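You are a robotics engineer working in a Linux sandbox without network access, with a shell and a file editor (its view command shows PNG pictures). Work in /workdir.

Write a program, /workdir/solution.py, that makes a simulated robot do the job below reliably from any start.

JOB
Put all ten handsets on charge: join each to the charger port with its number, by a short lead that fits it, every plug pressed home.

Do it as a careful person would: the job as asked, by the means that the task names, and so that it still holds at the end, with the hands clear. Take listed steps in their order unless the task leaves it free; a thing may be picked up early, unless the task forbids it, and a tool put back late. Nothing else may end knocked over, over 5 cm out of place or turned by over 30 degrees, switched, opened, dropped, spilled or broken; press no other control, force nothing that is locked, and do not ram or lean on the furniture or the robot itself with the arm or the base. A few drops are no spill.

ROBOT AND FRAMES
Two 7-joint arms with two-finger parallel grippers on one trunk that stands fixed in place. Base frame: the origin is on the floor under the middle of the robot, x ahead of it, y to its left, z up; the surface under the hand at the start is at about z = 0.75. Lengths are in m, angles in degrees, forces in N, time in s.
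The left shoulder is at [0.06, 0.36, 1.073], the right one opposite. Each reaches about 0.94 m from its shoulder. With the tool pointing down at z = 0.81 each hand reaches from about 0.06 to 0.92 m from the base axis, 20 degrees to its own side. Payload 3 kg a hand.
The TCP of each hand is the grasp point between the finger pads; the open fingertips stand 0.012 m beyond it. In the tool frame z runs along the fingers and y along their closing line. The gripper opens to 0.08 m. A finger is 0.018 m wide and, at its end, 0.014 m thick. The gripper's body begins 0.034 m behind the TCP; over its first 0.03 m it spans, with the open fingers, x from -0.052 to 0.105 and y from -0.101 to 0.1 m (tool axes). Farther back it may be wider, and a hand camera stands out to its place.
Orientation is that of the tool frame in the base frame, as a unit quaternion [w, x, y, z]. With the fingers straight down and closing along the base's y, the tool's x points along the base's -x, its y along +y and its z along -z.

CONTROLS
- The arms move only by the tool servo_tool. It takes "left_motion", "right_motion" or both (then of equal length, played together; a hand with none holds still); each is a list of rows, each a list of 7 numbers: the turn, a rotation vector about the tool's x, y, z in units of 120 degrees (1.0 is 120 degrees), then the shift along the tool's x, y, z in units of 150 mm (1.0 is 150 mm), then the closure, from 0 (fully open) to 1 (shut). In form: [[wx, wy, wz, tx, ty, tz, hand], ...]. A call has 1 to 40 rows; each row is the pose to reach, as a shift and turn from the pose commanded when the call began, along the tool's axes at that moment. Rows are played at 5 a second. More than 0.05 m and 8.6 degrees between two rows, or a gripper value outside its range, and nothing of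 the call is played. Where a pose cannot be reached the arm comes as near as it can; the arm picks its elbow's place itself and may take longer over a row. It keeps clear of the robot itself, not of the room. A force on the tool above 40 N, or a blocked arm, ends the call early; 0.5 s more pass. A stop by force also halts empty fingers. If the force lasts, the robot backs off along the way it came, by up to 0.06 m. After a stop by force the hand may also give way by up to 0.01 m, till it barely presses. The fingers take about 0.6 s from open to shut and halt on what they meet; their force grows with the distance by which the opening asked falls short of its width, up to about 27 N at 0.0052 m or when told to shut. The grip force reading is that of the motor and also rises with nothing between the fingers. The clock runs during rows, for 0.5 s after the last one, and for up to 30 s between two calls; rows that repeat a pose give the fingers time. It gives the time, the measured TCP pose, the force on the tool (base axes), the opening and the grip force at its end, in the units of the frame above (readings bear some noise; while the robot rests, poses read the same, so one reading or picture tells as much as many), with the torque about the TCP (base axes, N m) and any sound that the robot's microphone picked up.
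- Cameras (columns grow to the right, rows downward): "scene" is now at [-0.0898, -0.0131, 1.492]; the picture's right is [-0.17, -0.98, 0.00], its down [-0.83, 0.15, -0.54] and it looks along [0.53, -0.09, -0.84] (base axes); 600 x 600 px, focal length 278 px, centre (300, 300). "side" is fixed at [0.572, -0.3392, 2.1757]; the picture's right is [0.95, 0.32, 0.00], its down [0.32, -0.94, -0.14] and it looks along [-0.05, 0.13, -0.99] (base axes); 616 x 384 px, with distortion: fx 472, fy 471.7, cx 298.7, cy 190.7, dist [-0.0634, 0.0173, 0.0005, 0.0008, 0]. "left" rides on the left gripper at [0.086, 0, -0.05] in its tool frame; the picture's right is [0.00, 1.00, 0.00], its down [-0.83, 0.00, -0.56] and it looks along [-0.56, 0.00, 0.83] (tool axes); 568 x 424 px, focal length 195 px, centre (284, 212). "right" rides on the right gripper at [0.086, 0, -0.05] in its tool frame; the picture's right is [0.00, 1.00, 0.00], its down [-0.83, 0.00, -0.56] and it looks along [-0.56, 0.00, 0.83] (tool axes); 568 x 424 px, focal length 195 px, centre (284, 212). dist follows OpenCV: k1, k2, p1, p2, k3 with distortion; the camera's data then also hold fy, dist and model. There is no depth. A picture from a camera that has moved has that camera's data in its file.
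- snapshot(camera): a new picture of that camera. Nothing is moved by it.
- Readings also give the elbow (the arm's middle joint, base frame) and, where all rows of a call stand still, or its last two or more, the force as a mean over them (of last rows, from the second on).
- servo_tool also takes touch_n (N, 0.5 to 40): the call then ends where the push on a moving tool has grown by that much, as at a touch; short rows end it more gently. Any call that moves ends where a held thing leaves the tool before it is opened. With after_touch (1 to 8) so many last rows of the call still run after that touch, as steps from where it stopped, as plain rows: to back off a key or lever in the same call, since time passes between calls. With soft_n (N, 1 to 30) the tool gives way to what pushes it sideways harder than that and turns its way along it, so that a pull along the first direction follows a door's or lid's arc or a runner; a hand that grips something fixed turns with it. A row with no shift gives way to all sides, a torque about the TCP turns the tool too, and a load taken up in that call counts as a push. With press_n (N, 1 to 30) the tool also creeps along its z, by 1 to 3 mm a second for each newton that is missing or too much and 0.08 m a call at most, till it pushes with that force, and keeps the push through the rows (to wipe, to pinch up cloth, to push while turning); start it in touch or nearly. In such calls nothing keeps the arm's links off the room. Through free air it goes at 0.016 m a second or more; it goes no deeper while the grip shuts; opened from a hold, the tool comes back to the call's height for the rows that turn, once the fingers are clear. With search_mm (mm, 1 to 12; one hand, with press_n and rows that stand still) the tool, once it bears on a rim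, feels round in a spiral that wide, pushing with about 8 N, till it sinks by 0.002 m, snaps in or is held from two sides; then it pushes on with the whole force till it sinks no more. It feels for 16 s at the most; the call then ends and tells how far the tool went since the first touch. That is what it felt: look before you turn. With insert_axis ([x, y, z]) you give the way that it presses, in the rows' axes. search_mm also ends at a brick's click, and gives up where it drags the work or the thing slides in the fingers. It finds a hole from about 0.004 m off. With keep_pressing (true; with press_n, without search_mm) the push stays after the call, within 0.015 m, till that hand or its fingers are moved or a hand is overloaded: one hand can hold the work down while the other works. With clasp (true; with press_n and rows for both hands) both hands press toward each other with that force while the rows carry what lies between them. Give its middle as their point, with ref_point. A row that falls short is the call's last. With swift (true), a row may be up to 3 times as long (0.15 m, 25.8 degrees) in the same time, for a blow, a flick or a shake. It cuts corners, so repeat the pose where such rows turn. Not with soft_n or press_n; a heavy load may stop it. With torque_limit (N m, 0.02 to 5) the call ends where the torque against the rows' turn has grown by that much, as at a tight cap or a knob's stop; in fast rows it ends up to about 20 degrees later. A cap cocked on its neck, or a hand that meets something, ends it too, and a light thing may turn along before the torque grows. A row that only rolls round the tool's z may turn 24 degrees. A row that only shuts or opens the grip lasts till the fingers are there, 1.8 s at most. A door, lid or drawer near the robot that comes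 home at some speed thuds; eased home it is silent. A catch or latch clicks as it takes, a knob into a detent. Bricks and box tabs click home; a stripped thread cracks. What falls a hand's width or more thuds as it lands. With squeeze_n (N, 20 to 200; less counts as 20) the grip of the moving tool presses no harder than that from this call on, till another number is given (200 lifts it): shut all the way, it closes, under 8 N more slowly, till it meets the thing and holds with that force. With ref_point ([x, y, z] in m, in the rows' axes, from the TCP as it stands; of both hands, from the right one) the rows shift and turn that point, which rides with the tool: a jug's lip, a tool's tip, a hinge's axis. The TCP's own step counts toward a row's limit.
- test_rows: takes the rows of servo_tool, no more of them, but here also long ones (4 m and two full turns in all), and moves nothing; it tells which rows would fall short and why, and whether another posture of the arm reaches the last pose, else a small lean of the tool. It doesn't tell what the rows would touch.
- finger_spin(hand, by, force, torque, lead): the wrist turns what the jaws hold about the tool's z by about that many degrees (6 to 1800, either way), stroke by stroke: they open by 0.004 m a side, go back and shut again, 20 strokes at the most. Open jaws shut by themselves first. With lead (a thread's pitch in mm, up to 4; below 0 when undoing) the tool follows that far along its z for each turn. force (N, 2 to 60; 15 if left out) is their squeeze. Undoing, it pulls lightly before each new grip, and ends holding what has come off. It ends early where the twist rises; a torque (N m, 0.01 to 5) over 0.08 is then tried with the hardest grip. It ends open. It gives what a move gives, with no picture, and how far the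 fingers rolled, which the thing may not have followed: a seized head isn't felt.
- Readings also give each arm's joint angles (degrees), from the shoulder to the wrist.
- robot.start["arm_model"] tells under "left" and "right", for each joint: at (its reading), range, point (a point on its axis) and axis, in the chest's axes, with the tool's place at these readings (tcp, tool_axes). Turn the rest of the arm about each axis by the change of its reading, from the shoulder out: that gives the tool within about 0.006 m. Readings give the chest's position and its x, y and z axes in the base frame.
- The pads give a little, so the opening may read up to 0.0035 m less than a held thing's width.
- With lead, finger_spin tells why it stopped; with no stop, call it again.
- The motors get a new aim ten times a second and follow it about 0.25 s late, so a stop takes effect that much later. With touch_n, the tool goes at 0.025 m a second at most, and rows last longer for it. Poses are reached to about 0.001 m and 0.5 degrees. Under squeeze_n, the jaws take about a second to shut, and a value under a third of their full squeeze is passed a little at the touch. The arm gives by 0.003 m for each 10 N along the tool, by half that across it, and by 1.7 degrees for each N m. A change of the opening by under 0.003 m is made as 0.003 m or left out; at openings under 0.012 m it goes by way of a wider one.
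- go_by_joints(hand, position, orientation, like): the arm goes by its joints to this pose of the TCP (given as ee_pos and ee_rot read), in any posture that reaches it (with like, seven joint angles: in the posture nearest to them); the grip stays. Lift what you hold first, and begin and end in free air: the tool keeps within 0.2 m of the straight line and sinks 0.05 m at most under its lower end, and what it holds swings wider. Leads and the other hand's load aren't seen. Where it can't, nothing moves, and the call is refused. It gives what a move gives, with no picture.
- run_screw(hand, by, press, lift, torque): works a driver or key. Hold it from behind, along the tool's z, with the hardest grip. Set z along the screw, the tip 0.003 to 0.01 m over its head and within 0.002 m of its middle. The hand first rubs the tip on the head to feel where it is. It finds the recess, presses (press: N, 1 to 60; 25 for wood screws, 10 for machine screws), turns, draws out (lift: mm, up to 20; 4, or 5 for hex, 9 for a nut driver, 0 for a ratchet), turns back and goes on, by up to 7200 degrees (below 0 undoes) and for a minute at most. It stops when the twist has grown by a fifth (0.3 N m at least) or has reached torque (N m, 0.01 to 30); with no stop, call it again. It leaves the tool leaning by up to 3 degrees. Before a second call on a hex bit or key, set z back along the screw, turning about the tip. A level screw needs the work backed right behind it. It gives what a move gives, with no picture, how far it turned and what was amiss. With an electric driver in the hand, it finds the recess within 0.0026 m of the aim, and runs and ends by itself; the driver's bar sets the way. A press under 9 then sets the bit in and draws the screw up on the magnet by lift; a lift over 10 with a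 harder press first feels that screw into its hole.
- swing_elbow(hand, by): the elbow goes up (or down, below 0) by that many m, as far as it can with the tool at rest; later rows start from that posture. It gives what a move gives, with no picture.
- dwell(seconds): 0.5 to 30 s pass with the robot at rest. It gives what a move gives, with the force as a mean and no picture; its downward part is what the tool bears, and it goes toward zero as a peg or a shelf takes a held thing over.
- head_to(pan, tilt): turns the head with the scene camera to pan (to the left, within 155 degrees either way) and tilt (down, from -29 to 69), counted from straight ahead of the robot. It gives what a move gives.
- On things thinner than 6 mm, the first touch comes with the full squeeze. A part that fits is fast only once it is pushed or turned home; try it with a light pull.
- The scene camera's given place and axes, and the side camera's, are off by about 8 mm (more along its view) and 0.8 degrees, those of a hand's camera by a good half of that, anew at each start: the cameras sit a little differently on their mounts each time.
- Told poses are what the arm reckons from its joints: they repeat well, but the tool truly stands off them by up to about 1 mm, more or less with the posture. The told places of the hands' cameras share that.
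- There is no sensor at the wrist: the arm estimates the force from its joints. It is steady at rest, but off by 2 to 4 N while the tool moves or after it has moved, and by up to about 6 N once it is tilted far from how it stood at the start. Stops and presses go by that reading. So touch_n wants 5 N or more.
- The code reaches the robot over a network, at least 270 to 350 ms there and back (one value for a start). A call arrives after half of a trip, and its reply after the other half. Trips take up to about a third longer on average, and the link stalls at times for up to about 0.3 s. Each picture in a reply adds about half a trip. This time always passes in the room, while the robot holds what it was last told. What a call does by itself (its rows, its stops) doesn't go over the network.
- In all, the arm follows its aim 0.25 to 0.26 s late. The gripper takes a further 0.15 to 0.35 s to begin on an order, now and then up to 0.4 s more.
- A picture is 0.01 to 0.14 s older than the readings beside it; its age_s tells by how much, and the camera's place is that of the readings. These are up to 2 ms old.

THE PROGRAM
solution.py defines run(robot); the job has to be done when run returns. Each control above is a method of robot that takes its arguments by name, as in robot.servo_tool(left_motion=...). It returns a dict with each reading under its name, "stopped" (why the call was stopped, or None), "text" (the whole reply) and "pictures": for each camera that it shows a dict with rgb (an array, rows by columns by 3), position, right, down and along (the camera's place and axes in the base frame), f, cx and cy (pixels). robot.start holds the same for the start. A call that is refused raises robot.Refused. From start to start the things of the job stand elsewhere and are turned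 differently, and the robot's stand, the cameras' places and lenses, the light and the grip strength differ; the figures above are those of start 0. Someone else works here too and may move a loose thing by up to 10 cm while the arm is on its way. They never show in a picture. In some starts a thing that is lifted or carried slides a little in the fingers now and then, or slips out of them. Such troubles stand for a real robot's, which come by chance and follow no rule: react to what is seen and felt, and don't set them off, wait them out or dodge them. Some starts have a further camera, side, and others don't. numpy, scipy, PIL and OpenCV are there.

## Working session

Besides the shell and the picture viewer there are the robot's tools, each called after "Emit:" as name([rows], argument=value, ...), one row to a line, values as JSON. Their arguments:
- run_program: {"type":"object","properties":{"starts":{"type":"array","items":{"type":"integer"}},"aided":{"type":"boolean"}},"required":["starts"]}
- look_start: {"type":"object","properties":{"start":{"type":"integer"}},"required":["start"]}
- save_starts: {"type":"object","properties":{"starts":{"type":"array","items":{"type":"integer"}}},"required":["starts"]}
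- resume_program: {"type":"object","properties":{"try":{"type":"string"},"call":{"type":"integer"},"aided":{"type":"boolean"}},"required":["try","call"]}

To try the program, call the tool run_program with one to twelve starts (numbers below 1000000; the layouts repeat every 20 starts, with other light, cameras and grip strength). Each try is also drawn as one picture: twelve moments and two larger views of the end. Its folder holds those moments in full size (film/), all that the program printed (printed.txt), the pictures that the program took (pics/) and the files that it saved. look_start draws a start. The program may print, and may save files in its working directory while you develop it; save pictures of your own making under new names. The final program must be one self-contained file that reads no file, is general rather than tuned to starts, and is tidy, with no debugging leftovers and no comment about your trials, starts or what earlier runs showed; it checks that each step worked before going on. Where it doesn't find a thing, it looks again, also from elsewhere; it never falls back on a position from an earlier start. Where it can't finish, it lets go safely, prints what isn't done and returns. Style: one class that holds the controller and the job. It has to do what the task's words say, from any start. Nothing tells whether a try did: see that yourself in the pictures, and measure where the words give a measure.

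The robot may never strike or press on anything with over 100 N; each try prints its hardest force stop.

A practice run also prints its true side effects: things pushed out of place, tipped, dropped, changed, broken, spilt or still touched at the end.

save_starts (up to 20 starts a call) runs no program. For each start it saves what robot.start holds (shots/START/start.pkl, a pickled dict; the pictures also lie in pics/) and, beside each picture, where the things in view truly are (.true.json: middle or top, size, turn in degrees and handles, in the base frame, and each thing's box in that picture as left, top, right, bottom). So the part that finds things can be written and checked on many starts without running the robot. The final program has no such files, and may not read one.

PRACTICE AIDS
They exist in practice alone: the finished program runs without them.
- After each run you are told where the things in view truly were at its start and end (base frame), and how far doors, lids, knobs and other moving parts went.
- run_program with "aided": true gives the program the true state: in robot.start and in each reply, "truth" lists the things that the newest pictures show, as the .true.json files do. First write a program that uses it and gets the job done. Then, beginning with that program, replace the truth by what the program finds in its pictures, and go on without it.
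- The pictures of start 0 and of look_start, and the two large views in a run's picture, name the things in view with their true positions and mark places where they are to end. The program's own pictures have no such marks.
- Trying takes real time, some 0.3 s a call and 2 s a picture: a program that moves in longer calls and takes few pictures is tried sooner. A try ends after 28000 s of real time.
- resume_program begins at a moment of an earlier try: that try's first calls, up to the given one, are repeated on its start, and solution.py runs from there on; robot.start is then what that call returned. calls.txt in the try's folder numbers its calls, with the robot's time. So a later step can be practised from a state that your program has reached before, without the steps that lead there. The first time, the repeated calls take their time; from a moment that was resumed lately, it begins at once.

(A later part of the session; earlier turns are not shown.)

```bash
cd /workdir && cat src/b_vision.py && cat dev/dbg.py dev/j2.py dev/mk.sh dev/lg.sh dev/show.py dev/off.py
```

```text
# ---------------------------------------------------------------- vision

def project(view, points):
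    q = (np.asarray(points) - view.p) @ view.R
    return q[..., :2] / np.maximum(q[..., 2:], 1e-3) * view.f + view.c


def remounted(view, mount):
    """The view as it truly is, given its camera's shift and turn from the told place."""
    p, R = view.told
    return Thing(**{**vars(view), 'p': p + R @ mount[:3], 'R': R @ Rotation.from_rotvec(mount[3:]).as_matrix()})


def sample(image, pixels, border=0):
    flat = np.asarray(pixels, np.float32).reshape(-1, 2)
    padded = np.resize(flat, (-(-len(flat) // 1024), 1024, 2))
    values = cv2.remap(image, padded, None, cv2.INTER_LINEAR, borderValue=(border,) * 4)
    return values.reshape(-1, *image.shape[2:])[:len(flat)].reshape(pixels.shape[:-1] + image.shape[2:])


def find_pads(rgb):
    """Pixel centres of the two dark finger pads against a plain ground, or None."""
    grey = cv2.GaussianBlur(rgb.astype(np.float32).mean(2), (0, 0), 0.7)
    top, blobs, square = 245, [], np.ones((5, 5))
    for left, right in ((120, 250), (318, 448)):
        window = grey[top:372, left:right]
        smooth = cv2.blur(window, (15, 15))
        core = np.unravel_index(smooth.argmin(), smooth.shape)
        dark = window < 0.6 * smooth[core] + 0.4 * np.median(window)
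        labels = cv2.connectedComponents(cv2.morphologyEx(dark.astype(np.uint8), cv2.MORPH_OPEN, square))[1]
        blob = cv2.morphologyEx((labels == labels[core]).astype(np.uint8), cv2.MORPH_CLOSE, square)
        rows, columns = np.nonzero(blob)
        blobs.append((columns.mean() + left, rows.mean() + top, len(rows)))
    (u0, v0, n0), (u1, v1, n1) = blobs
    sound = abs(v0 - v1) < 6 and abs(n0 - n1) < 0.15 * n0 and 0.033 < n0 / (u1 - u0) ** 2 < 0.056
    return np.array([[u0, v0], [u1, v1]]) if sound else None


def plan_view(view, low, high, z, step):
    """The picture laid flat on the plane at height z: rows run along x, columns along y."""
    xs, ys = np.arange(low[0], high[0], step), np.arange(low[1], high[1], step)
    points = grid(xs, ys, [z]).reshape(len(xs), len(ys), 3)
    pixels = project(view, points).astype(np.float32)
    rgb = cv2.remap(view.rgb, pixels, None, cv2.INTER_CUBIC)
    seen = cv2.remap(view.clear, pixels, None, cv2.INTER_NEAREST) > 0
    return Thing(rgb=rgb, seen=seen, points=points, low=np.array(low[:2], float), step=step, eye=view.p)


def at(plan, image, points, border=0):
    return sample(image, ((points[..., :2] - plan.low) / plan.step)[..., ::-1], border)


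def mark_leads(plan):
    """Give the plan its marks: how white, how black and how unlike the table each point is."""
    rgb = plan.rgb.copy()
    rgb[~plan.seen] = np.median(rgb[plan.seen], 0)
    scale = plan.step / 0.002
    ground = cv2.medianBlur(cv2.resize(rgb, None, fx=scale, fy=scale, interpolation=cv2.INTER_AREA), 29)
    ground = np.log(cv2.resize(ground.astype(np.float32), rgb.shape[1::-1]) + 8)
    change = np.log(cv2.GaussianBlur(rgb.astype(np.float32), (0, 0), 0.6) + 8) - ground
    bluer = change[..., 2] - change[..., :2].mean(2)
    black = np.clip((np.clip(bluer, 0, 0.3) * 0.8 - change.mean(2) - 0.3) / 0.45, 0, 1)
    light = np.clip((change[..., 2] + 0.2) / 0.2, 0, 1)
    reach = np.ones((round(0.025 / plan.step) | 1,) * 2)
    peak = cv2.dilate(cv2.GaussianBlur(bluer * light * plan.seen, (0, 0), 0.0012 / plan.step), reach)
    neutral = np.clip((bluer / np.clip(cv2.blur(peak, reach.shape), 0.09, 0.3) - 0.25) / 0.5, 0, 1)
    white = neutral * light
    plan.marks = np.dstack([white, black, np.maximum(neutral, black)]) * plan.seen[..., None].astype(np.float32)


def plug_pattern(kind, on_edge, colour):
    """Sample points (along, across; from the middle of the body) and their weight for each mark. Seen aslant, a
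    plug shows its sides: so also how far each point then moves outward, and how high over the middle it lies."""
    length, width, thick, tip, tip_width, tip_thick = np.array(PLUGS[kind]) * 1000
    if on_edge:
        width, thick, tip_width, tip_thick = thick, width, tip_thick, tip_width
    end, half, tip_half, own = length / 2, width / 2, tip_width / 2, COLOURS.index(colour)

    def band(u0, u1, v0, v1, mark, weight, spread, lift=(0, 0)):
        us = np.linspace(u0, u1, max(2, round((u1 - u0) / 3.5) + 1))
        vs = np.linspace(v0, v1, max(2, round((v1 - v0) / 2.5) + 1))
        points = grid(us, np.r_[-vs, vs])
        weights = np.tile(np.eye(3)[mark] * weight / len(points), (len(points), 1))
        return points / 1000, weights, np.sign(points) * spread / 2000, np.ones_like(points) * lift / 2000

    parts = [band(1 - end, end - 1, 0.5, half - 0.7, own, 0.35, (0, 0), (thick, thick)),
             band(1 - end, end - 1, half - 2, half - 0.7, own, 0.3, (0, thick), (thick, 0)),
             band(0.7 - end, 2.5 - end, 0.5, half - 0.7, own, 0.08, (thick, 0)),
             band(-end - 22, -end - 1, 0.1, 0.7, own, 0.15, (0, 0)),
             band(end + 1, end + tip - 0.7, 0.1, max(tip_half - 1, 0.3), 2, 0.12, (tip_thick, 0)),
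             band(-end, end, half + 0.7, half + 3, own, -0.6, (0, thick)),
             band(-end - 6, -end - 0.7, 3.5, max(half, 5), own, -0.3, (thick, 0)),
             band(-end - 22, -end - 8, 4.5, 7, own, -0.1, (0, 0)),
             band(end + tip + 0.7, end + tip + 4, 0.1, half, own, -0.25, (tip_thick, 0)),
             band(end + 0.7, end + tip, tip_half + 1.5, half + 2, own, -0.1, (thick, tip_thick))]
    return [np.vstack(column) for column in zip(*parts)]


def placed(poses, offsets):
    """Where points given along and across a thing lie, for each of its poses (x, y, heading in degrees)."""
    c, s = np.cos(np.radians(poses[:, 2:])), np.sin(np.radians(poses[:, 2:]))
    u, v = offsets[..., 0], offsets[..., 1]
    return np.stack([poses[:, :1] + c * u - s * v, poses[:, 1:2] + s * u + c * v], -1)


def shapes_of(colours, wide=True):
    return [(kind, on_edge, colour) for colour in colours for kind in [colour] + ['wide'] * wide
            for on_edge in (False, True)]


def find_plugs(plan, shapes, least=0.5):
    """The plugs of these shapes (kind, on edge, colour) in a marked plan, best match first."""
    found = []
    stride, size = round(0.003 / plan.step), round(0.005 / plan.step) | 1
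    for kind, on_edge, colour in shapes:
        offsets, weights, spread, lift = plug_pattern(kind, on_edge, colour)
        height = PLUGS[kind][1 if on_edge else 2] / 2

        def rate(poses):
            slant = (poses[:, :2] - plan.eye[:2]) / (plan.eye[2] - TABLE)
            own_slant = placed(np.c_[0 * slant, -poses[:, 2]], slant[:, None])
            points = placed(poses, offsets + spread * np.abs(own_slant) + lift * own_slant)
            points = points + slant[:, None] * (height + TABLE - plan.points[0, 0, 2])
            return at(plan, plan.marks, points).reshape(len(poses), -1) @ weights.ravel()

        solid = cv2.blur(plan.marks[..., COLOURS.index(colour)], (size, size))[::stride, ::stride]
        seeds = plan.points[::stride, ::stride][solid > 0.55][:1500, :2]
        if not len(seeds):
            continue
        poses = [np.c_[seeds, np.full(len(seeds), yaw)] for yaw in range(0, 360, 15)]
        poses, scores = np.vstack(poses), np.concatenate([rate(p) for p in poses])
        for _ in range(16):
            if not len(poses) or scores.max() < least - 0.15:
                break
            pose = poses[scores.argmax()]
            far = np.linalg.norm(poses[:, :2] - pose[:2], axis=1) > 0.008
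            poses, scores = poses[far], scores[far]
            trials = [pose, pose + [0, 0, 180]]
            for reach in (1.5, 1.5, 0.7, 0.3):
                moves = grid(*[np.arange(-2, 3)] * 3) * [0.001, 0.001, 3] * reach
                trials = [(t + moves)[rate(t + moves).argmax()] for t in trials]
            results = rate(np.array(trials))
            x, y, yaw = trials[results.argmax()]
            middle = np.array([x, y, TABLE + height])
            found.append(Thing(kind=kind, on_edge=on_edge, colour=colour, score=results.max(), yaw=yaw % 360,
                               middle=middle, face=middle + heading(yaw) * PLUGS[kind][0] / 2, plan=plan))
    kept = []
    for plug in sorted(found, key=lambda p: -p.score):
        if plug.score > least and all(np.linalg.norm(plug.middle - k.middle) > 0.011 for k in kept):
            plug.cable = follow_cable(plan, plug)
            kept.append(plug)
    return kept


def follow_cable(plan, plug):
    """Poses (x, y, heading) every CABLE_STEP along the cable from a plug's rear, as far as it can be followed."""
    mark = np.ascontiguousarray(plan.marks[..., COLOURS.index(plug.colour)])
    ahead = np.arange(1, 7) * 0.002
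    line, flanks = grid(ahead, [0]), grid(ahead, [-0.005, 0.005])
    rear = plug.middle - heading(plug.yaw) * (PLUGS[plug.kind][0] / 2 + 0.004)
    pose, path, misses = np.array([*rear[:2], plug.yaw + 180]), [], 0
    bends = np.arange(-30, 31, 5)
    while len(path) < 45 and misses < 3:
        poses = pose + np.outer(bends, [0, 0, 1])
        scores = at(plan, mark, placed(poses, line)).mean(1) - 0.5 * at(plan, mark, placed(poses, flanks)).mean(1)
        best = (scores - 0.004 * np.abs(bends)).argmax()
        pose = poses[best] + heading(poses[best, 2]) * CABLE_STEP
        misses = misses + 1 if scores[best] < 0.22 else 0
        path.append(pose)
    return np.reshape(path[:len(path) - misses], (-1, 3))


def clutter(plan, pose, half):
    """How much else lies under and between the fingers at a grip on something of this half width."""
    p, R = pose
    across = np.arange(half + 0.002, PINCH / 2 + 0.015, 0.001)
    points = p + grid(np.linspace(-0.01, 0.01, 9), np.r_[-across, across], [0.008]) @ R.T
    return 40 * np.clip(at(plan, np.ascontiguousarray(plan.marks[..., 2]), points) - 0.3, 0, 1).mean()


def table_likeness(plan):
    """1 where the plan is about as light and as yellow as the table, 0 where it is far darker or greyer."""
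    log = np.log(cv2.GaussianBlur(plan.rgb.astype(np.float32), (0, 0), 1.0) + 8)
    light, yellow = log.mean(2), log[..., :2].mean(2) - log[..., 2]
    ahead = plan.seen & (np.abs(plan.points[..., :2] - [0.48, -0.1]) < [0.2, 0.35]).all(2)
    table = ahead & (light > np.median(light[ahead]))
    return np.minimum(np.clip((light - np.median(light[table]) + 0.8) / 0.35, 0, 1),
                      np.clip((yellow - np.median(yellow[table]) + 0.18) / 0.1, 0, 1))


def find_charger(view):
    """Rough (x, y, heading in degrees) of the middle of the row of ports: a dark bar on the light table."""
    plan = plan_view(view, (0.1, -0.7), (0.9, 0.5), (TABLE + PORT_Z) / 2, 0.002)
    light = table_likeness(plan)
    end = PITCH * (COUNT - 1) / 2 + 0.025
    along, deep = np.linspace(-end + 0.01, end - 0.01, 16), [-0.02, -0.008, 0.004]
    pairs = [(grid([-0.045, -0.034], along), grid([-0.022, 0.008], along))]
    pairs += [(grid(deep, [s * (end + 0.006), s * (end + 0.03)]), grid(deep, [s * (end - 0.006), s * (end - 0.03)]))
              for s in (-1, 1)]

    def rate(poses):
        steps = np.array([at(plan, light, placed(poses, outer)).mean(1) - at(plan, light, placed(poses, inner)).mean(1)
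                          for outer, inner in pairs])
        return steps.min(0) + 0.5 * steps.mean(0)

    poses = grid(np.arange(0.3, 0.7, 0.006), np.arange(-0.35, 0.15, 0.008), np.arange(-12, 13, 3))
    poses = poses[rate(poses).argmax()] + grid(*[np.arange(-4, 5)] * 3) * [0.0015, 0.002, 0.5]
    scores = rate(poses)
    return poses[scores.argmax()] if scores.max() > 0.7 else None


def hole_plan(view, low, high, z, kind):
    """A plan whose score tells how much darker a hole of this kind would be there than each of its four sides."""
    plan = plan_view(view, low, high, z, 0.0004)
    light = np.log(plan.rgb.max(2).astype(np.float32) + 12)
    half_x, half_y = np.array(HOLES[kind]) / 2
    x, y = np.meshgrid(*[np.arange(-24, 25) * plan.step] * 2, indexing='ij')

    def mean(area):
        return cv2.filter2D(light, -1, area.astype(np.float32) / area.sum())

    sides = [mean((s * u > a) & (s * u < a + 0.0016) & (np.abs(v) < b))
             for u, v, a, b in ((x, y, half_x, 0.7 * half_y), (y, x, half_y, 0.8 * half_x)) for s in (-1, 1)]
    inside = mean((np.abs(x) < half_x - 0.0004) & (np.abs(y) < half_y - 0.0005))
    score = 0.6 * np.min(sides, 0) + 0.4 * np.mean(sides, 0) - inside
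    plan.score = cv2.GaussianBlur(score, (0, 0), 1.5) * plan.seen
    return plan


def best_hole(plan, point, reach):
    """The best scoring point of a hole plan within reach of point, and its score (0 on the window's border)."""
    offsets = grid(*[np.linspace(-reach, reach, 41)] * 2)
    scores = at(plan, plan.score, point[:2] + offsets)
    offset = offsets[scores.argmax()]
    return np.r_[point[:2] + offset, plan.points[0, 0, 2]], scores.max() * (np.abs(offset).max() < reach)


def port_row():
    return np.c_[np.zeros(COUNT), PITCH * ((COUNT - 1) / 2 - np.arange(COUNT))]


def find_ports(view, rough):
    """Sightings (index, point) of the charger's ports near a rough (x, y, heading)."""
    plan = hole_plan(view, rough[:2] - [0.08, 0.22], rough[:2] + [0.08, 0.22], PORT_Z, 'wide')
    blurred = cv2.GaussianBlur(np.clip(plan.score, 0, 0.3), (0, 0), 2)
    poses = rough + grid(np.arange(-0.012, 0.0125, 0.001), np.arange(-0.018, 0.0185, 0.001), np.arange(-5, 5.1, 0.25))
    rows = placed(poses, port_row())
    row = rows[at(plan, blurred, rows).sum(1).argmax()]
    holes = [best_hole(plan, point, 0.003) for point in row]
    return [(i, point) for i, (point, score) in enumerate(holes) if score > 0.08]



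import pickle, time, functools, traceback
def brief(a):
    if isinstance(a, Thing):
        if hasattr(a, 'score'): return '<%s %s%s %.2f (%.4f,%.4f) %d c%d>' % (a.colour[0], a.kind, ' edge' * a.on_edge, a.score, *a.face[:2], a.yaw, len(a.cable))
        if hasattr(a, 'number'): return '<slot %d>' % a.number
        if hasattr(a, 'along'): return '<held %s face %s w %.4f>' % (a.kind, np.round(a.face, 4), a.width)
        return '<>'
    if isinstance(a, (list, tuple)): return '[' + ' '.join(map(brief, a)) + ']'
    if isinstance(a, np.ndarray):
        if a.shape == (3, 3): return 'R(yaw %d z %s)' % (np.degrees(np.arctan2(a[1, 0], a[0, 0])), np.round(a[:, 2], 2))
        return str(np.round(a, 4))
    if isinstance(a, float): return '%.3f' % a
    return '' if callable(a) else str(a)
class Dbg(ChargingJob):
    TRACED = 'survey scan look_closely pick fetch take_lead choose_plug hand_over press_home plug_in_wide find_free_end plug_in_small recover relay unplug set_down inspect'.split()
    def __init__(s, robot):
        s.logf = open('log.txt', 'w'); s.n = 0; s.t0 = time.time(); s.stack = []; s.truth = []
        super().__init__(robot)
        for name in s.TRACED:
            if hasattr(s, name): setattr(s, name, s.traced(name, getattr(s, name)))
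    def traced(s, name, f):
        def g(*a, **k):
            if name in ('plug_in_wide', 'plug_in_small'): s.save()
            s.log('>' * (len(s.stack) + 1), name, brief(a)); s.stack.append(name)
            try: r = f(*a, **k)
            except Setback as e:
                if not hasattr(e, 'seen'): e.seen = 1; s.log('!!! SETBACK in', name, e)
                raise
            finally: s.stack.pop()
            if r is not None or name in ('pick', 'hand_over'): s.log('<' * (len(s.stack) + 1), name, brief(r), brief(list(s.held.values())))
            return r
        return g
    def save(s):
        light = lambda p: Thing(**{**vars(p), 'plan': None})
        d = {k: getattr(s, k) for k in ('opening', 'held', 'mount', 'origin', 'yaw', 'slots')}
        d['loose'] = {z: [light(p) for p in P] for z, P in s.loose.items()}; d['arms'] = s.arms
        pickle.dump(d, open('s%04d.pkl' % s.n, 'wb'))
    def log(s, *a):
        with np.printoptions(precision=4, suppress=True, linewidth=200):
            print(*a, file=s.logf, flush=True)
    def call(s, control, **kw):
        r = super().call(control, **kw); s.n += 1
        hs = [h for h in HANDS if h + '_motion' in kw or kw.get('hand') == h]
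        txt = r.get('text', '')
        extra = [l.replace('tool went since the first touch','') for l in txt.split('\n') if 'heard' in l or 'first touch' in l or 'search' in l]
        s.log('#%d t=%.1f r=%d %s' % (s.n, s.state['t'], time.time() - s.t0, control[:5]),
              *['%s=%s' % (k[:5], len(v) if 'motion' in k else v) for k, v in kw.items() if k not in ('position', 'orientation', 'like', 'insert_axis')],
              *['| p=%s w=%.4f F=%s q=%s' % (s.state[h + '_ee_pos'], s.width(h), s.state[h + '_force'], np.round(s.state[h + '_joint angles']).astype(int).tolist()) for h in hs],
              'STOP ' + r['stopped'].replace('stopped in row','').replace('; the commanded pose is now the measured one','').replace('it sank and bears again, or is held from two sides','sank') if r.get('stopped') else '', *extra)
        if r.get('truth'): s.truth = r['truth']
        return r
    PEEK = False
    def move(s, ways):
        super().move(ways)
        if s.PEEK and any(0.001 < s.width(h) < 0.02 for h in HANDS) and not all(len(w) == 1 and np.allclose(w[0][0], s.pose(h)[0], atol=0.002) and s.opening[h] == 0 and not s.held[h] for h, w in ways.items()) and s.stack[-1] in s.PEEK:
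            s.peek('scene', *[h for h in HANDS if s.pose(h)[0][2] < 1.2])
    def press_home(s, hand, hole, yaw):
        s.peek(hand); return super().press_home(hand, hole, yaw)
    def peek(s, *cams):
        for c in cams:
            r = s.call('snapshot', camera=c)
            T = [t for t in r.get('truth') or [] if t['centre'][2] > 0.758 and 'plug' in t['name'] and s.PEEK]
            if T: s.log('    TRUTH', *['%s %s y%s t%s;' % (t['name'][:7], t['centre'], t.get('yaw'), t.get('tilt')) for t in T])
    def look(s, hand):
        v = super().look(hand)
        pickle.dump(dict(vars(v), rgb=None, clear=int(v.clear[:, 100].sum()), tag=s.stack[-1] if s.stack else '', mount=s.mount[hand], origin=s.origin, yaw=s.yaw, truth=s.truth), open('v%04d.pkl' % s.n, 'wb'))
        return v

def run(robot):
    j = Dbg(robot)
    try:
        j.survey()
        j.log(j.origin, j.yaw, j.mount, [(s.colour, j.local(s.socket)) for s in j.slots])
        for slot in j.order()[:4]:
            j.connect(slot)
            j.travel('right', j.within_reach('right', camera_pose(j.place(0.0, slot.v, 1.15), 180, -15))); j.peek('right', 'scene')
            if slot.ends_in < 2: break
        print([s.ends_in for s in j.slots])
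    except Exception:
        traceback.print_exc(limit=-2)
        j.peek('left', 'right', 'scene')
#!/bin/bash
# usage: dev/mk.sh dev/experiment.py   -> solution.py
cd /workdir; cat src/[a-y]_*.py dev/dbg.py $1 > solution.py; python3 -m py_compile solution.py
#!/bin/bash
# short log: dev/lg.sh rundir  (events only)
grep -E "^(>|<|!)|STOP|heard" /workdir/runs/$1/log.txt | grep -vE "^>+ (look_closely|take_lead|choose_plug|press_home|find_free)|^<+ scan" | sed -E 's/ F=\[[^]]*\]//; s/ \[None None\]//; s/servo //' | cut -c1-${2:-150}
# usage: show.py run cols zoom n1 n2 ... | a-b
exec(open('/workdir/dev/off.py').read())
a=sys.argv[4:]; ns=tuple(map(int,a[0].split('-'))) if '-' in a[0] else list(map(int,a))
show(sys.argv[1],ns,int(sys.argv[2]),float(sys.argv[3]))
import pickle,glob,json,time,sys,os,copy,traceback
exec(''.join(open(f).read() for f in sorted(glob.glob('/workdir/src/[a-y]_*.py')))+open('/workdir/dev/dbg.py').read())
np.set_printoptions(precision=4,suppress=True,linewidth=170)
def rundir(d):
    d=str(d); g=glob.glob(f'/workdir/runs/{d}') or sorted(glob.glob(f'/workdir/runs/{d.zfill(3)}_*')); return g[0]
def draw(plan,plugs,z=1.0):
    im=plan.rgb.copy(); im[~plan.seen]//=2; im=cv2.resize(im,None,fx=z,fy=z,interpolation=cv2.INTER_CUBIC)
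    for p in plugs:
        L,w,t,tip=PLUGS[p.kind][:4]; h=(t if p.on_edge else w)/2+0.002
        o=np.array([[0,h],[tip+0.002,0],[0,-h],[-L,-h],[-L,h]])
        q=((placed(np.array([[*p.face[:2],p.yaw]]),o)[0]-plan.low)/plan.step+0.5)[:,::-1]*z-0.5
        col=(255,0,0) if p.kind=='wide' else (0,0,255)
        cv2.polylines(im,[np.round(q*8).astype(np.int32)],True,col,1,cv2.LINE_AA,3)
        for c in p.cable: cv2.circle(im,tuple(int(v) for v in (c[:2]-plan.low)[::-1]/plan.step*z),1,(0,200,0),-1)
        cv2.putText(im,'%d%s'%(p.score*100,'e' if p.on_edge else ''),tuple(int(v) for v in q[3]+[6,0]),0,0.4,col,1)
    return im
def pics(d):
    """call number -> picture file"""
    d=rundir(d); G=sorted(glob.glob(d+'/pics/*.png'),key=lambda g:int(os.path.basename(g).split('_')[0]))
    N=[int(l.split()[0][1:]) for l in open(d+'/log.txt') if l.startswith('#') and ' snaps ' in l]
    return dict(zip(N,G[len(G)-len(N):]))
def views(d,tag=None,hand=None,n=None):
    out=[]; P=pics(d); d=rundir(d)
    for f in sorted(glob.glob(d+'/v*.pkl')):
        k=int(f[-8:-4])
        if n is not None and k not in np.atleast_1d(n): continue
        v=Thing(**pickle.load(open(f,'rb'))); v.n=k; v.run=d
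        if (tag and v.tag not in tag.split()) or (hand and v.hand!=hand): continue
        v.file=P[k]; v.rgb=cv2.imread(v.file)[...,::-1].copy(); c=np.zeros(v.rgb.shape[:2],np.uint8); c[2:v.clear+2,2:-2]=1; v.clear=c
        out.append(v)
    return out
def job(v=None,start=0):
    j=ChargingJob(Thing(start=pickle.load(open(f'/workdir/shots/{start}/start.pkl','rb'))))
    if v is not None: j.origin,j.yaw=v.origin,v.yaw
    return j
def tile(ims,cols,out='/workdir/tmp/m.png',z=1):
    h=max(i.shape[0] for i in ims);w=max(i.shape[1] for i in ims); W=np.zeros((h*-(-len(ims)//cols),w*cols,3),np.uint8)
    for k,i in enumerate(ims): W[k//cols*h:k//cols*h+i.shape[0],k%cols*w:k%cols*w+i.shape[1]]=i
    cv2.imwrite(out,cv2.resize(W[...,::-1],None,fx=z,fy=z,interpolation=cv2.INTER_AREA if z<1 else cv2.INTER_CUBIC))
def show(d,ns,cols=3,z=1,out='/workdir/tmp/m.png'):
    P=pics(d); ims=[]
    for n in (ns if not isinstance(ns,tuple) else [k for k in P if ns[0]<=k<=ns[1]]):
        im=cv2.imread(P[n])[...,::-1].copy()
        if im.shape[0]==600: im=cv2.resize(im[130:400,110:472],(568,424),interpolation=cv2.INTER_CUBIC)
        cv2.putText(im,'%d %s'%(n,P[n].split('_')[-1][:-4]),(4,16),0,0.55,(255,255,0),2); ims.append(im)
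    tile(ims,cols,out,z)
```

```bash
cd /workdir && ls runs && dev/lg.sh runs/014_start5 200 | tail -60
```

```text
002_start1
003_start0
004_start0
005_start0
006_start0
007_start0
008_start0
009_start1
009_start13
009_start3
009_start4
009_start7
009_start8
010_start10
010_start11
010_start2
010_start5
010_start6
010_start9
011_start0
012_start0
013_start0
014_start0
014_start5
014_start9grep: /workdir/runs/runs/014_start5/log.txt: No such file or directory
```

```bash
cd /workdir && dev/lg.sh 014_start5 200 | tail -60; grep -n "" runs/014_start5/log.txt | tail -42 | cut -c1-230; head -5 runs/014_start0/log.txt | cut -c1-330
```

```text
> survey []
> plug_in_wide [<slot 9>]
>>>> scan [front]
>>>> scan [right front]
>>>> scan [left front]
<<< choose_plug [right front <b wide 0.86 (0.2725,-0.4303) 114 c45>]
>>> fetch [<b wide 0.86 (0.2725,-0.4303) 114 c45>]
<<<< look_closely <b wide 0.86 (0.2716,-0.4304) 114 c16>
>>>> scan [front]
<<< choose_plug [front <b wide 0.88 (0.2973,-0.0850) 267 c45>]
>>> pick [right <b wide 0.88 (0.2973,-0.0850) 267 c45> 1.090]
<<<< look_closely <b wide 0.85 (0.2972,-0.0850) 267 c8>
<<< pick None [None <held wide face [-0.0015  0.      0.0091] w 0.0152>]
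>> hand_over [right [0.3419 0.     1.06  ] [-1. -0. -0.] 20 ]
!!! SETBACK in hand_over the plug was not taken over
> recover [<slot 9>]
>> set_down [right <slot 9>]
#63 t=162.4 r=129 right=27 | p=[0.2977, -0.1134, 0.7751] w=0.0000 q=[19, 15, 16, 161, -45, 6, 9] STOP  25 (right hand): the held thing left the tool
!!! SETBACK in set_down stopped in row 25 (right hand): the held thing left the tool; the commanded pose is now the measured one
> plug_in_wide [<slot 9>]
>>>> scan [front]
<<< choose_plug [front <b wide 0.88 (0.2865,-0.1176) 233 c23>]
>>> fetch [<b wide 0.88 (0.2865,-0.1176) 233 c23>]
<<<< look_closely <b wide 0.87 (0.2845,-0.1177) 233 c19>
>>>> scan [front]
<<< choose_plug [front <b wide 0.89 (0.3004,-0.0247) 282 c33>]
>>> pick [right <b wide 0.89 (0.3004,-0.0247) 282 c33> 1.090]
<<<< look_closely <b wide 0.87 (0.3001,-0.0247) 282 c8>
<<< pick None [None <held wide face [-0.0016  0.      0.0098] w 0.0152>]
>> hand_over [right [0.3419 0.     1.06  ] [-1. -0. -0.] 20 ]
<< hand_over None [<held wide face [0.0039 0.     0.0227] w 0.0070> None]
#101 t=259.7 r=232 left_=10 press=15 searc=5 | p=[0.4285, -0.2872, 0.8053] w=0.0070 q=[36, 60, 38, 79, -65, 56, 98] STOP  10 (left hand): sank the left : [0.0002, -0.0009, -0.0026]
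#103 t=269.4 r=246 left_=10 press=15 searc=5 | p=[0.4274, -0.2866, 0.8027] w=0.0070 q=[37, 59, 36, 80, -66, 55, 99] STOP  10 (left hand): sank the left : [-0.0006, -0.0003, -0.0056]
#105 t=280.7 r=262 left_=10 press=15 searc=5 | p=[0.4269, -0.2856, 0.8011] w=0.0070 q=[37, 58, 35, 82, -66, 52, 100] STOP  10 (left hand): sank the left : [-0.0011, 0.0009, -0.0073] heard: snap
> plug_in_small [<slot 9>]
<< find_free_end <b black 0.91 (0.2969,-0.1291) 97 c23>
>> pick [left <b black 0.91 (0.2969,-0.1291) 97 c23> 0.900]
<<< look_closely <b black 0.88 (0.2956,-0.1293) 97 c8>
<< pick None [<held black face [-0.0018  0.      0.009 ] w 0.0100> None]
>> hand_over [left [ 0.3119 -0.1861  0.88  ] None 0 ]
!!! SETBACK in hand_over the right hand fell short of its aim
> recover [<slot 9>]
>> set_down [left <slot 9>]
142:#96 t=242.2 r=204 go_by hand=right | p=[0.3602, -0.4004, 1.4] w=0.0322 F=[-2.4, -1.6, 0.4] q=[-6, -34, -1, 101, 0, 113, -57] 
143:<< hand_over None [<held wide face [0.0039 0.     0.0227] w 0.0070> None]
144:#97 t=244.3 r=207 servo left_=6 | p=[0.337, -0.1265, 1.0442] w=0.0070 F=[1.0, 0.4, -0.2] q=[-7, 0, 72, 126, -24, 48, 79] 
145:#98 t=248.1 r=214 servo left_=15 | p=[0.429, -0.2856, 0.8213] w=0.0070 F=[1.5, 0.8, -0.3] q=[34, 58, 40, 81, -66, 56, 98] 
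146:>> press_home [left [ 0.4318 -0.2862  0.779 ] 180]
147:#99 t=248.1 r=215 snaps camer=left 
148:#100 t=249.9 r=217 servo left_=2 | p=[0.4272, -0.2863, 0.8138] w=0.0070 F=[0.8, 0.9, 0.0] q=[35, 59, 40, 80, -66, 56, 99] 
149:#101 t=259.7 r=232 servo left_=10 press=15 searc=5 | p=[0.4285, -0.2872, 0.8053] w=0.0070 F=[1.4, 0.0, 0.6] q=[36, 60, 38, 79, -65, 56, 98] STOP  10 (left hand): sank the left : [0.0002, -0.0009, -0.0026]
150:#102 t=260.9 r=234 servo left_=2 | p=[0.4273, -0.2864, 0.8144] w=0.0070 F=[1.3, 0.3, -0.6] q=[35, 59, 39, 81, -65, 55, 98] 
151:#103 t=269.4 r=246 servo left_=10 press=15 searc=5 | p=[0.4274, -0.2866, 0.8027] w=0.0070 F=[1.4, -0.4, 0.6] q=[37, 59, 36, 80, -66, 55, 99] STOP  10 (left hand): sank the left : [-0.0006, -0.0003, -0.0056]
152:#104 t=270.7 r=248 servo left_=2 | p=[0.4276, -0.2867, 0.8169] w=0.0070 F=[1.6, 0.5, -1.0] q=[36, 58, 38, 81, -64, 55, 98] 
153:#105 t=280.7 r=262 servo left_=10 press=15 searc=5 | p=[0.4269, -0.2856, 0.8011] w=0.0070 F=[0.5, -0.3, 1.2] q=[37, 58, 35, 82, -66, 52, 100] STOP  10 (left hand): sank the left : [-0.0011, 0.0009, -0.0073] heard: snap
154:#106 t=282.1 r=264 servo left_=1 | p=[0.4269, -0.2856, 0.801] w=0.0241 F=[0.6, -0.2, 0.6] q=[37, 58, 35, 82, -66, 52, 100] 
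155:#107 t=284.9 r=266 servo left_=9 | p=[0.3516, -0.2837, 0.9864] w=0.0241 F=[1.1, 0.0, -0.4] q=[34, 37, 45, 92, -54, 64, 98] 
156:> plug_in_small [<slot 9>]
157:>> find_free_end [<slot 9>]
158:#108 t=288.1 r=268 servo left_=11 | p=[0.3756, -0.1865, 0.9528] w=0.0241 F=[0.3, 0.4, 0.6] q=[10, 43, 57, 96, -19, 69, 70] 
159:#109 t=288.1 r=268 snaps camer=left 
160:<< find_free_end <b black 0.91 (0.2969,-0.1291) 97 c23> [None None]
161:>> pick [left <b black 0.91 (0.2969,-0.1291) 97 c23> 0.900]
162:>>> look_closely [left <b black 0.91 (0.2969,-0.1291) 97 c23> [[ 0.2967 -0.1271  0.763 ] R(yaw 97 z [ 0. -0. -1.])]]
163:#110 t=294.1 r=271 servo left_=20 | p=[0.2958, -0.1264, 0.8384] w=0.0322 F=[0.6, -0.2, 0.5] q=[3, 43, 61, 125, -55, 46, 18] 
164:#111 t=294.1 r=272 snaps camer=left 
165:<<< look_closely <b black 0.88 (0.2956,-0.1293) 97 c8> [None None]
166:#112 t=296.7 r=273 servo left_=4 | p=[0.2956, -0.128, 0.775] w=0.0322 F=[1.0, -0.1, 0.4] q=[9, 49, 52, 122, -63, 42, 22] 
167:#113 t=298.4 r=274 servo left_=4 | p=[0.2948, -0.1276, 0.7629] w=0.0322 F=[0.8, 0.0, 0.5] q=[10, 50, 50, 122, -64, 41, 23] 
168:#114 t=299.8 r=275 servo left_=1 | p=[0.2948, -0.1276, 0.763] w=0.0100 F=[0.9, 0.1, 0.5] q=[10, 50, 50, 122, -64, 41, 23] 
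169:<< pick None [<held black face [-0.0018  0.      0.009 ] w 0.0100> None]
170:>> hand_over [left [ 0.3119 -0.1861  0.88  ] None 0 ]
171:#115 t=302.6 r=278 servo left_=10 | p=[0.3121, -0.1782, 0.8852] w=0.0100 F=[1.1, -0.3, -0.4] q=[-4, 51, 57, 121, -121, 4, 60] 
172:#116 t=305.7 r=281 go_by hand=right | p=[0.3119, -0.2527, 1.0597] w=0.0322 F=[-1.0, -1.4, -0.2] q=[13, -58, -17, 172, 34, 66, -102] 
173:#117 t=307.7 r=283 servo right=8 | p=[0.3145, -0.2328, 0.954] w=0.0322 F=[-1.4, -1.5, 0.5] q=[-58, -74, 63, 174, 89, 112, -140] 
174:!!! SETBACK in hand_over the right hand fell short of its aim
175:> recover [<slot 9>]
176:#118 t=309.0 r=284 servo right=1 | p=[0.3142, -0.2328, 0.9541] w=0.0241 F=[-1.4, -1.2, 0.4] q=[-58, -74, 62, 174, 89, 112, -140] 
177:#119 t=310.6 r=286 servo right=4 | p=[0.3136, -0.2824, 1.0036] w=0.0241 F=[-1.2, -1.0, 1.7] q=[-69, -72, 51, 169, 72, 118, -146] 
178:#120 t=311.9 r=287 servo right=2 | p=[0.3702, -0.2642, 1.0604] w=0.0241 F=[-2.6, 0.3, 0.9] q=[-73, -68, 51, 156, 74, 119, -139] 
179:#121 t=314.9 r=289 go_by hand=right | p=[0.3605, -0.4002, 1.3993] w=0.0241 F=[-1.3, -0.4, -0.6] q=[-5, -34, -1, 101, -1, 113, -57] 
180:>> set_down [left <slot 9>]
181:#122 t=314.9 r=290 snaps camer=left 
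182:#123 t=314.9 r=291 snaps camer=right 
183:#124 t=314.9 r=292 snaps camer=scene 
> survey []
#1 t=2.9 r=2 servo left_=23 right=23 | p=[0.1221, 0.1879, 1.1003] w=0.0800 F=[2.0, -2.5, -2.5] q=[43, -81, 18, 166, 18, 94, 47] | p=[0.1665, -0.242, 1.059] w=0.0800 F=[1.8, 0.4, 0.5] q=[18, -92, 22, 174, 22, 98, 20] 
!!! SETBACK in survey the left hand fell short of its aim
#2 t=2.9 r=3 snaps camer=left 
#3 t=2.9 r=3 snaps camer=right 
```

```bash
cd /workdir && sed -n 44,75p runs/014_start5/log.txt | cut -c1-230; sed -n 75,143p runs/014_start5/log.txt | cut -c1-200 | grep -A14 "hand_over \["
```

```text
#34 t=79.2 r=52 servo left_=13 | p=[0.4271, 0.1268, 0.9346] w=0.0322 F=[0.8, 0.5, 1.2] q=[-8, 2, 36, 136, 10, 60, 23] 
#35 t=79.2 r=53 snaps camer=left 
<<<< scan [<w white 0.90 (0.3254,0.0901) 245 c45> <w wide 0.89 (0.3862,0.1441) 274 c45> <w white 0.88 (0.4110,0.1414) 264 c45> <w wide 0.83 (0.4645,0.0900) 290 c45> <w white edge 0.82 (0.5014,0.1072) 291 c45> <w wide 0.76 (0.2864,
<<< choose_plug [right front <b wide 0.86 (0.2725,-0.4303) 114 c45>] [None None]
>>> fetch [<b wide 0.86 (0.2725,-0.4303) 114 c45>]
>>>> look_closely [left <b wide 0.86 (0.2725,-0.4303) 114 c45> [[ 0.2766 -0.4394  0.7649] R(yaw 114 z [ 0.11 -0.24 -0.97])]]
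#36 t=90.0 r=62 servo left_=21 | p=[0.2767, -0.4385, 0.8379] w=0.0322 F=[0.7, 0.5, -0.5] q=[55, 70, 39, 56, -48, 52, 27] 
#37 t=90.0 r=62 snaps camer=left 
<<<< look_closely <b wide 0.86 (0.2716,-0.4304) 114 c16> [None None]
#38 t=93.5 r=65 servo left_=4 | p=[0.2755, -0.4396, 0.7771] w=0.0322 F=[0.6, 0.6, -0.2] q=[57, 77, 36, 51, -48, 48, 27] 
#39 t=95.1 r=66 servo left_=4 | p=[0.2753, -0.4392, 0.7654] w=0.0322 F=[0.5, 0.6, 0.8] q=[58, 78, 36, 50, -48, 48, 27] 
#40 t=97.3 r=67 servo left_=1 | p=[0.2761, -0.4396, 0.765] w=0.0152 F=[0.3, 1.5, 2.1] q=[58, 79, 36, 49, -48, 49, 26] 
#41 t=104.8 r=76 servo left_=33 | p=[0.3176, 0.0348, 1.0638] w=0.0152 F=[1.3, -0.6, -0.3] q=[-44, 58, 114, 132, -47, 94, -128] 
#42 t=106.5 r=78 servo left_=4 | p=[0.3213, 0.125, 1.0597] w=0.0152 F=[1.0, 1.0, 0.0] q=[-53, 70, 119, 139, -50, 106, -157] 
#43 t=110.3 r=83 servo left_=15 | p=[0.2976, -0.0752, 0.7662] w=0.0152 F=[1.6, -0.3, 2.0] q=[-7, 74, 71, 119, -76, 78, -144] 
#44 t=111.7 r=85 servo left_=1 | p=[0.2977, -0.0751, 0.7662] w=0.0318 F=[1.9, -0.5, 1.0] q=[-7, 74, 71, 120, -76, 78, -144] 
>>> choose_plug [black]
>>>> scan [front]
#45 t=114.0 r=86 servo left_=7 | p=[0.2976, -0.0755, 1.0598] w=0.0318 F=[0.0, 0.5, -0.8] q=[-15, 61, 102, 113, -51, 102, -149] 
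#46 t=118.4 r=88 go_by hand=left | p=[0.36, 0.4007, 1.3999] w=0.0318 F=[1.1, 0.2, -1.3] q=[-5, -34, -2, 101, -1, 113, -56] 
#47 t=122.0 r=90 servo right=13 | p=[0.3921, -0.1235, 0.9426] w=0.0326 F=[-2.2, -1.5, 1.0] q=[-9, -4, 40, 141, 14, 61, 22] 
#48 t=122.0 r=90 snaps camer=right 
<<<< scan [<b wide 0.88 (0.2973,-0.0850) 267 c45> <w white 0.87 (0.2874,0.1078) 241 c4> <w white edge 0.78 (0.3248,0.0871) 243 c8> <w white 0.71 (0.3195,-0.3312) 113 c0>] [None None]
<<< choose_plug [front <b wide 0.88 (0.2973,-0.0850) 267 c45>] [None None]
>>> pick [right <b wide 0.88 (0.2973,-0.0850) 267 c45> 1.090]
>>>> look_closely [right <b wide 0.88 (0.2973,-0.0850) 267 c45> [[ 0.2972 -0.087   0.763 ] R(yaw -92 z [ 0.  0. -1.])]]
#49 t=129.0 r=95 servo right=20 | p=[0.2975, -0.0875, 0.8384] w=0.0326 F=[-1.2, -2.3, -1.8] q=[5, 0, 44, 163, 0, 17, -39] 
#50 t=129.0 r=95 snaps camer=right 
<<<< look_closely <b wide 0.85 (0.2972,-0.0850) 267 c8> [None None]
#51 t=131.5 r=97 servo right=4 | p=[0.2973, -0.0879, 0.7747] w=0.0326 F=[-3.0, -1.1, 0.4] q=[17, 17, 22, 158, -44, 9, -6] 
#52 t=133.1 r=97 servo right=4 | p=[0.2966, -0.0865, 0.7631] w=0.0326 F=[-1.4, -1.7, -1.3] q=[21, 20, 17, 156, -49, 7, -2] 
#53 t=134.6 r=98 servo right=1 | p=[0.2967, -0.0865, 0.7631] w=0.0152 F=[-1.4, -1.5, -1.2] q=[21, 20, 17, 156, -49, 7, -2] 
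>> hand_over [right [0.3419 0.     1.06  ] [-1. -0. -0.] 20 ]
#54 t=139.1 r=104 servo right=18 | p=[0.3422, -0.0082, 1.0656] w=0.0148 F=[-0.4, -2.3, -0.4] q=[29, -27, 17, 154, 72, 39, -98] 
#55 t=142.4 r=107 go_by hand=left | p=[0.3827, 0.0794, 1.1396] w=0.0318 F=[1.2, -0.1, -0.4] q=[49, -42, -7, 162, 41, 18, 16] 
#56 t=145.0 r=110 servo left_=9 | p=[0.3416, 0.0259, 1.0856] w=0.0322 F=[11.5, 0.7, -1.1] q=[66, -32, -7, 164, 55, -1, 11] 
#57 t=146.5 r=112 servo left_=3 | p=[0.3391, 0.0196, 1.0741] w=0.0340 F=[13.4, 14.4, -5.6] q=[71, -30, -10, 164, 57, -4, 10] 
#58 t=148.1 r=114 servo left_=1 | p=[0.335, 0.0146, 1.0762] w=0.0000 F=[0.8, 0.1, -0.2] q=[70, -30, -9, 163, 57, -3, 10] 
!!! SETBACK in hand_over the plug was not taken over
> recover [<slot 9>]
#59 t=149.6 r=116 servo left_=1 | p=[0.3351, 0.0147, 1.0764] w=0.0241 F=[1.3, -0.6, -0.4] q=[71, -30, -10, 163, 57, -3, 10] 
#60 t=152.0 r=118 servo left_=4 | p=[0.3119, 0.0599, 1.1236] w=0.0241 F=[1.5, 0.1, -0.5] q=[48, -49, 6, 169, 46, 16, 23] 
#61 t=153.2 r=119 servo left_=2 | p=[0.3459, 0.0199, 1.1233] w=0.0233 F=[-2.7, 5.5, -2.4] q=[52, -35, 3, 161, 48, 10, 19] 
#62 t=156.7 r=123 go_by hand=left | p=[0.3601, 0.4003, 1.4003] w=0.0241 F=[1.4, -0.6, -1.1] q=[-5, -34, -2, 101, -1, 113, -57] 
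>> set_down [right <slot 9>]
#63 t=162.4 r=129 servo right=27 | p=[0.2977, -0.1134, 0.7751] w=0.0000 F=[-1.3, -1.0, 0.7] q=[19, 15, 16, 161, -45, 6, 9] STOP  25 (right hand): the held thing left the tool
!!! SETBACK in set_down stopped in row 25 (right hand): the held thing left the tool; the commanded pose is now the measured one
--
>> hand_over [right [0.3419 0.     1.06  ] [-1. -0. -0.] 20 ]
#89 t=227.5 r=184 servo right=19 | p=[0.3417, -0.0076, 1.065] w=0.0152 F=[-2.2, -0.7, -0.3] q=[27, -27, 18, 154, 72, 40, -98] 
#90 t=230.8 r=188 go_by hand=left | p=[0.3827, 0.0799, 1.1394] w=0.0322 F=[1.3, -1.7, -0.3] q=[49, -42, -7, 162, 40, 17, 16] 
#91 t=233.4 r=191 servo left_=9 | p=[0.3376, 0.0257, 1.085] w=0.0322 F=[2.5, -0.9, -0.9] q=[65, -33, -6, 164, 54, 0, 13] 
#92 t=234.8 r=194 servo left_=3 | p=[0.337, 0.017, 1.0746] w=0.0322 F=[1.6, 0.0, 0.7] q=[73, -30, -12, 164, 57, -5, 10] 
#93 t=236.3 r=196 servo left_=1 | p=[0.338, 0.0166, 1.0752] w=0.0070 F=[2.0, -0.9, 0.6] q=[73, -30, -12, 164, 57, -5, 10] 
#94 t=237.7 r=198 servo right=1 | p=[0.3422, -0.0081, 1.0655] w=0.0322 F=[-2.6, -1.1, 0.1] q=[27, -27, 18, 154, 72, 40, -98] 
#95 t=239.6 r=201 servo right=5 | p=[0.3415, -0.1127, 1.1286] w=0.0322 F=[-1.1, -1.8, 0.1] q=[19, -46, 7, 159, 55, 59, -93] 
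#96 t=242.2 r=204 go_by hand=right | p=[0.3602, -0.4004, 1.4] w=0.0322 F=[-2.4, -1.6, 0.4] q=[-6, -34, -1, 101, 0, 113, -57] 
<< hand_over None [<held wide face [0.0039 0.     0.0227] w 0.0070> None]
```

```bash
cd /workdir && ls runs/014_start5 runs/014_start5/film runs/014_start5/pics | head -120; grep snaps runs/014_start5/log.txt | cut -c1-60 | tr '\n' ';'
```

```text
runs/014_start5:
calls.txt
film
film.png
log.txt
pics
printed.txt
s0025.pkl
s0067.pkl
s0107.pkl
solution.py
v0002.pkl
v0003.pkl
v0007.pkl
v0009.pkl
v0011.pkl
v0013.pkl
v0015.pkl
v0019.pkl
v0021.pkl
v0023.pkl
v0025.pkl
v0029.pkl
v0031.pkl
v0035.pkl
v0037.pkl
v0048.pkl
v0050.pkl
v0069.pkl
v0073.pkl
v0083.pkl
v0085.pkl
v0109.pkl
v0111.pkl

runs/014_start5/film:
00_0s.png
01_18s.png
02_41s.png
03_63s.png
04_79s.png
05_105s.png
06_139s.png
07_165s.png
08_200s.png
09_244s.png
10_297s.png
11_317s.png

runs/014_start5/pics:
000_left.json
000_left.png
000_right.json
000_right.png
000_scene.json
000_scene.png
000_side.json
000_side.png
003_left.json
003_left.png
004_right.json
004_right.png
009_right.json
009_right.png
012_right.json
012_right.png
015_right.json
015_right.png
017_right.json
017_right.png
020_right.json
020_right.png
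025_left.json
025_left.png
027_left.json
027_left.png
030_left.json
030_left.png
032_left.json
032_left.png
038_right.json
038_right.png
040_right.json
040_right.png
047_left.json
047_left.png
050_left.json
050_left.png
065_right.json
065_right.png
068_right.json
068_right.png
091_right.json
091_right.png
096_left.json
096_left.png
108_right.json
108_right.png
111_right.json
111_right.png
127_left.json
127_left.png
139_left.json
139_left.png
141_left.json
141_left.png
154_left.json
154_left.png
155_right.json
155_right.png
156_scene.json
156_scene.png
#2 t=5.8 r=4 snaps camer=left ;#3 t=5.8 r=4 snaps camer=right ;#7 t=17.2 r=11 snaps camer=right ;#9 t=20.1 r=13 snaps camer=right ;#11 t=23.1 r=15 snaps camer=right ;#13 t=27.4 r=18 snaps camer=right ;#15 t=31.1 r=20 snaps camer=right ;#19 t=40.8 r=26 snaps camer=left ;#21 t=43.6 r=28 snaps camer=left ;#23 t=47.9 r=30 snaps camer=left ;#25 t=52.1 r=33 snaps camer=left ;#29 t=63.1 r=40 snaps camer=right ;#31 t=68.1 r=44 snaps camer=right ;#35 t=79.2 r=53 snaps camer=left ;#37 t=90.0 r=62 snaps camer=left ;#48 t=122.0 r=90 snaps camer=right ;#50 t=129.0 r=95 snaps camer=right ;#69 t=173.3 r=138 snaps camer=right ;#73 t=184.6 r=146 snaps camer=left ;#83 t=209.2 r=168 snaps camer=right ;#85 t=216.9 r=175 snaps camer=right ;#99 t=248.1 r=215 snaps camer=left ;#109 t=288.1 r=268 snaps camer=left ;#111 t=294.1 r=272 snaps camer=left ;#122 t=314.9 r=290 snaps camer=left ;#123 t=314.9 r=291 snaps camer=right ;#124 t=314.9 r=292 snaps camer=scene ;
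```

```bash
cd /workdir && python3 dev/show.py 014_start5 3 1 99 109 111 122 123 124
```

```text
(no output)
```

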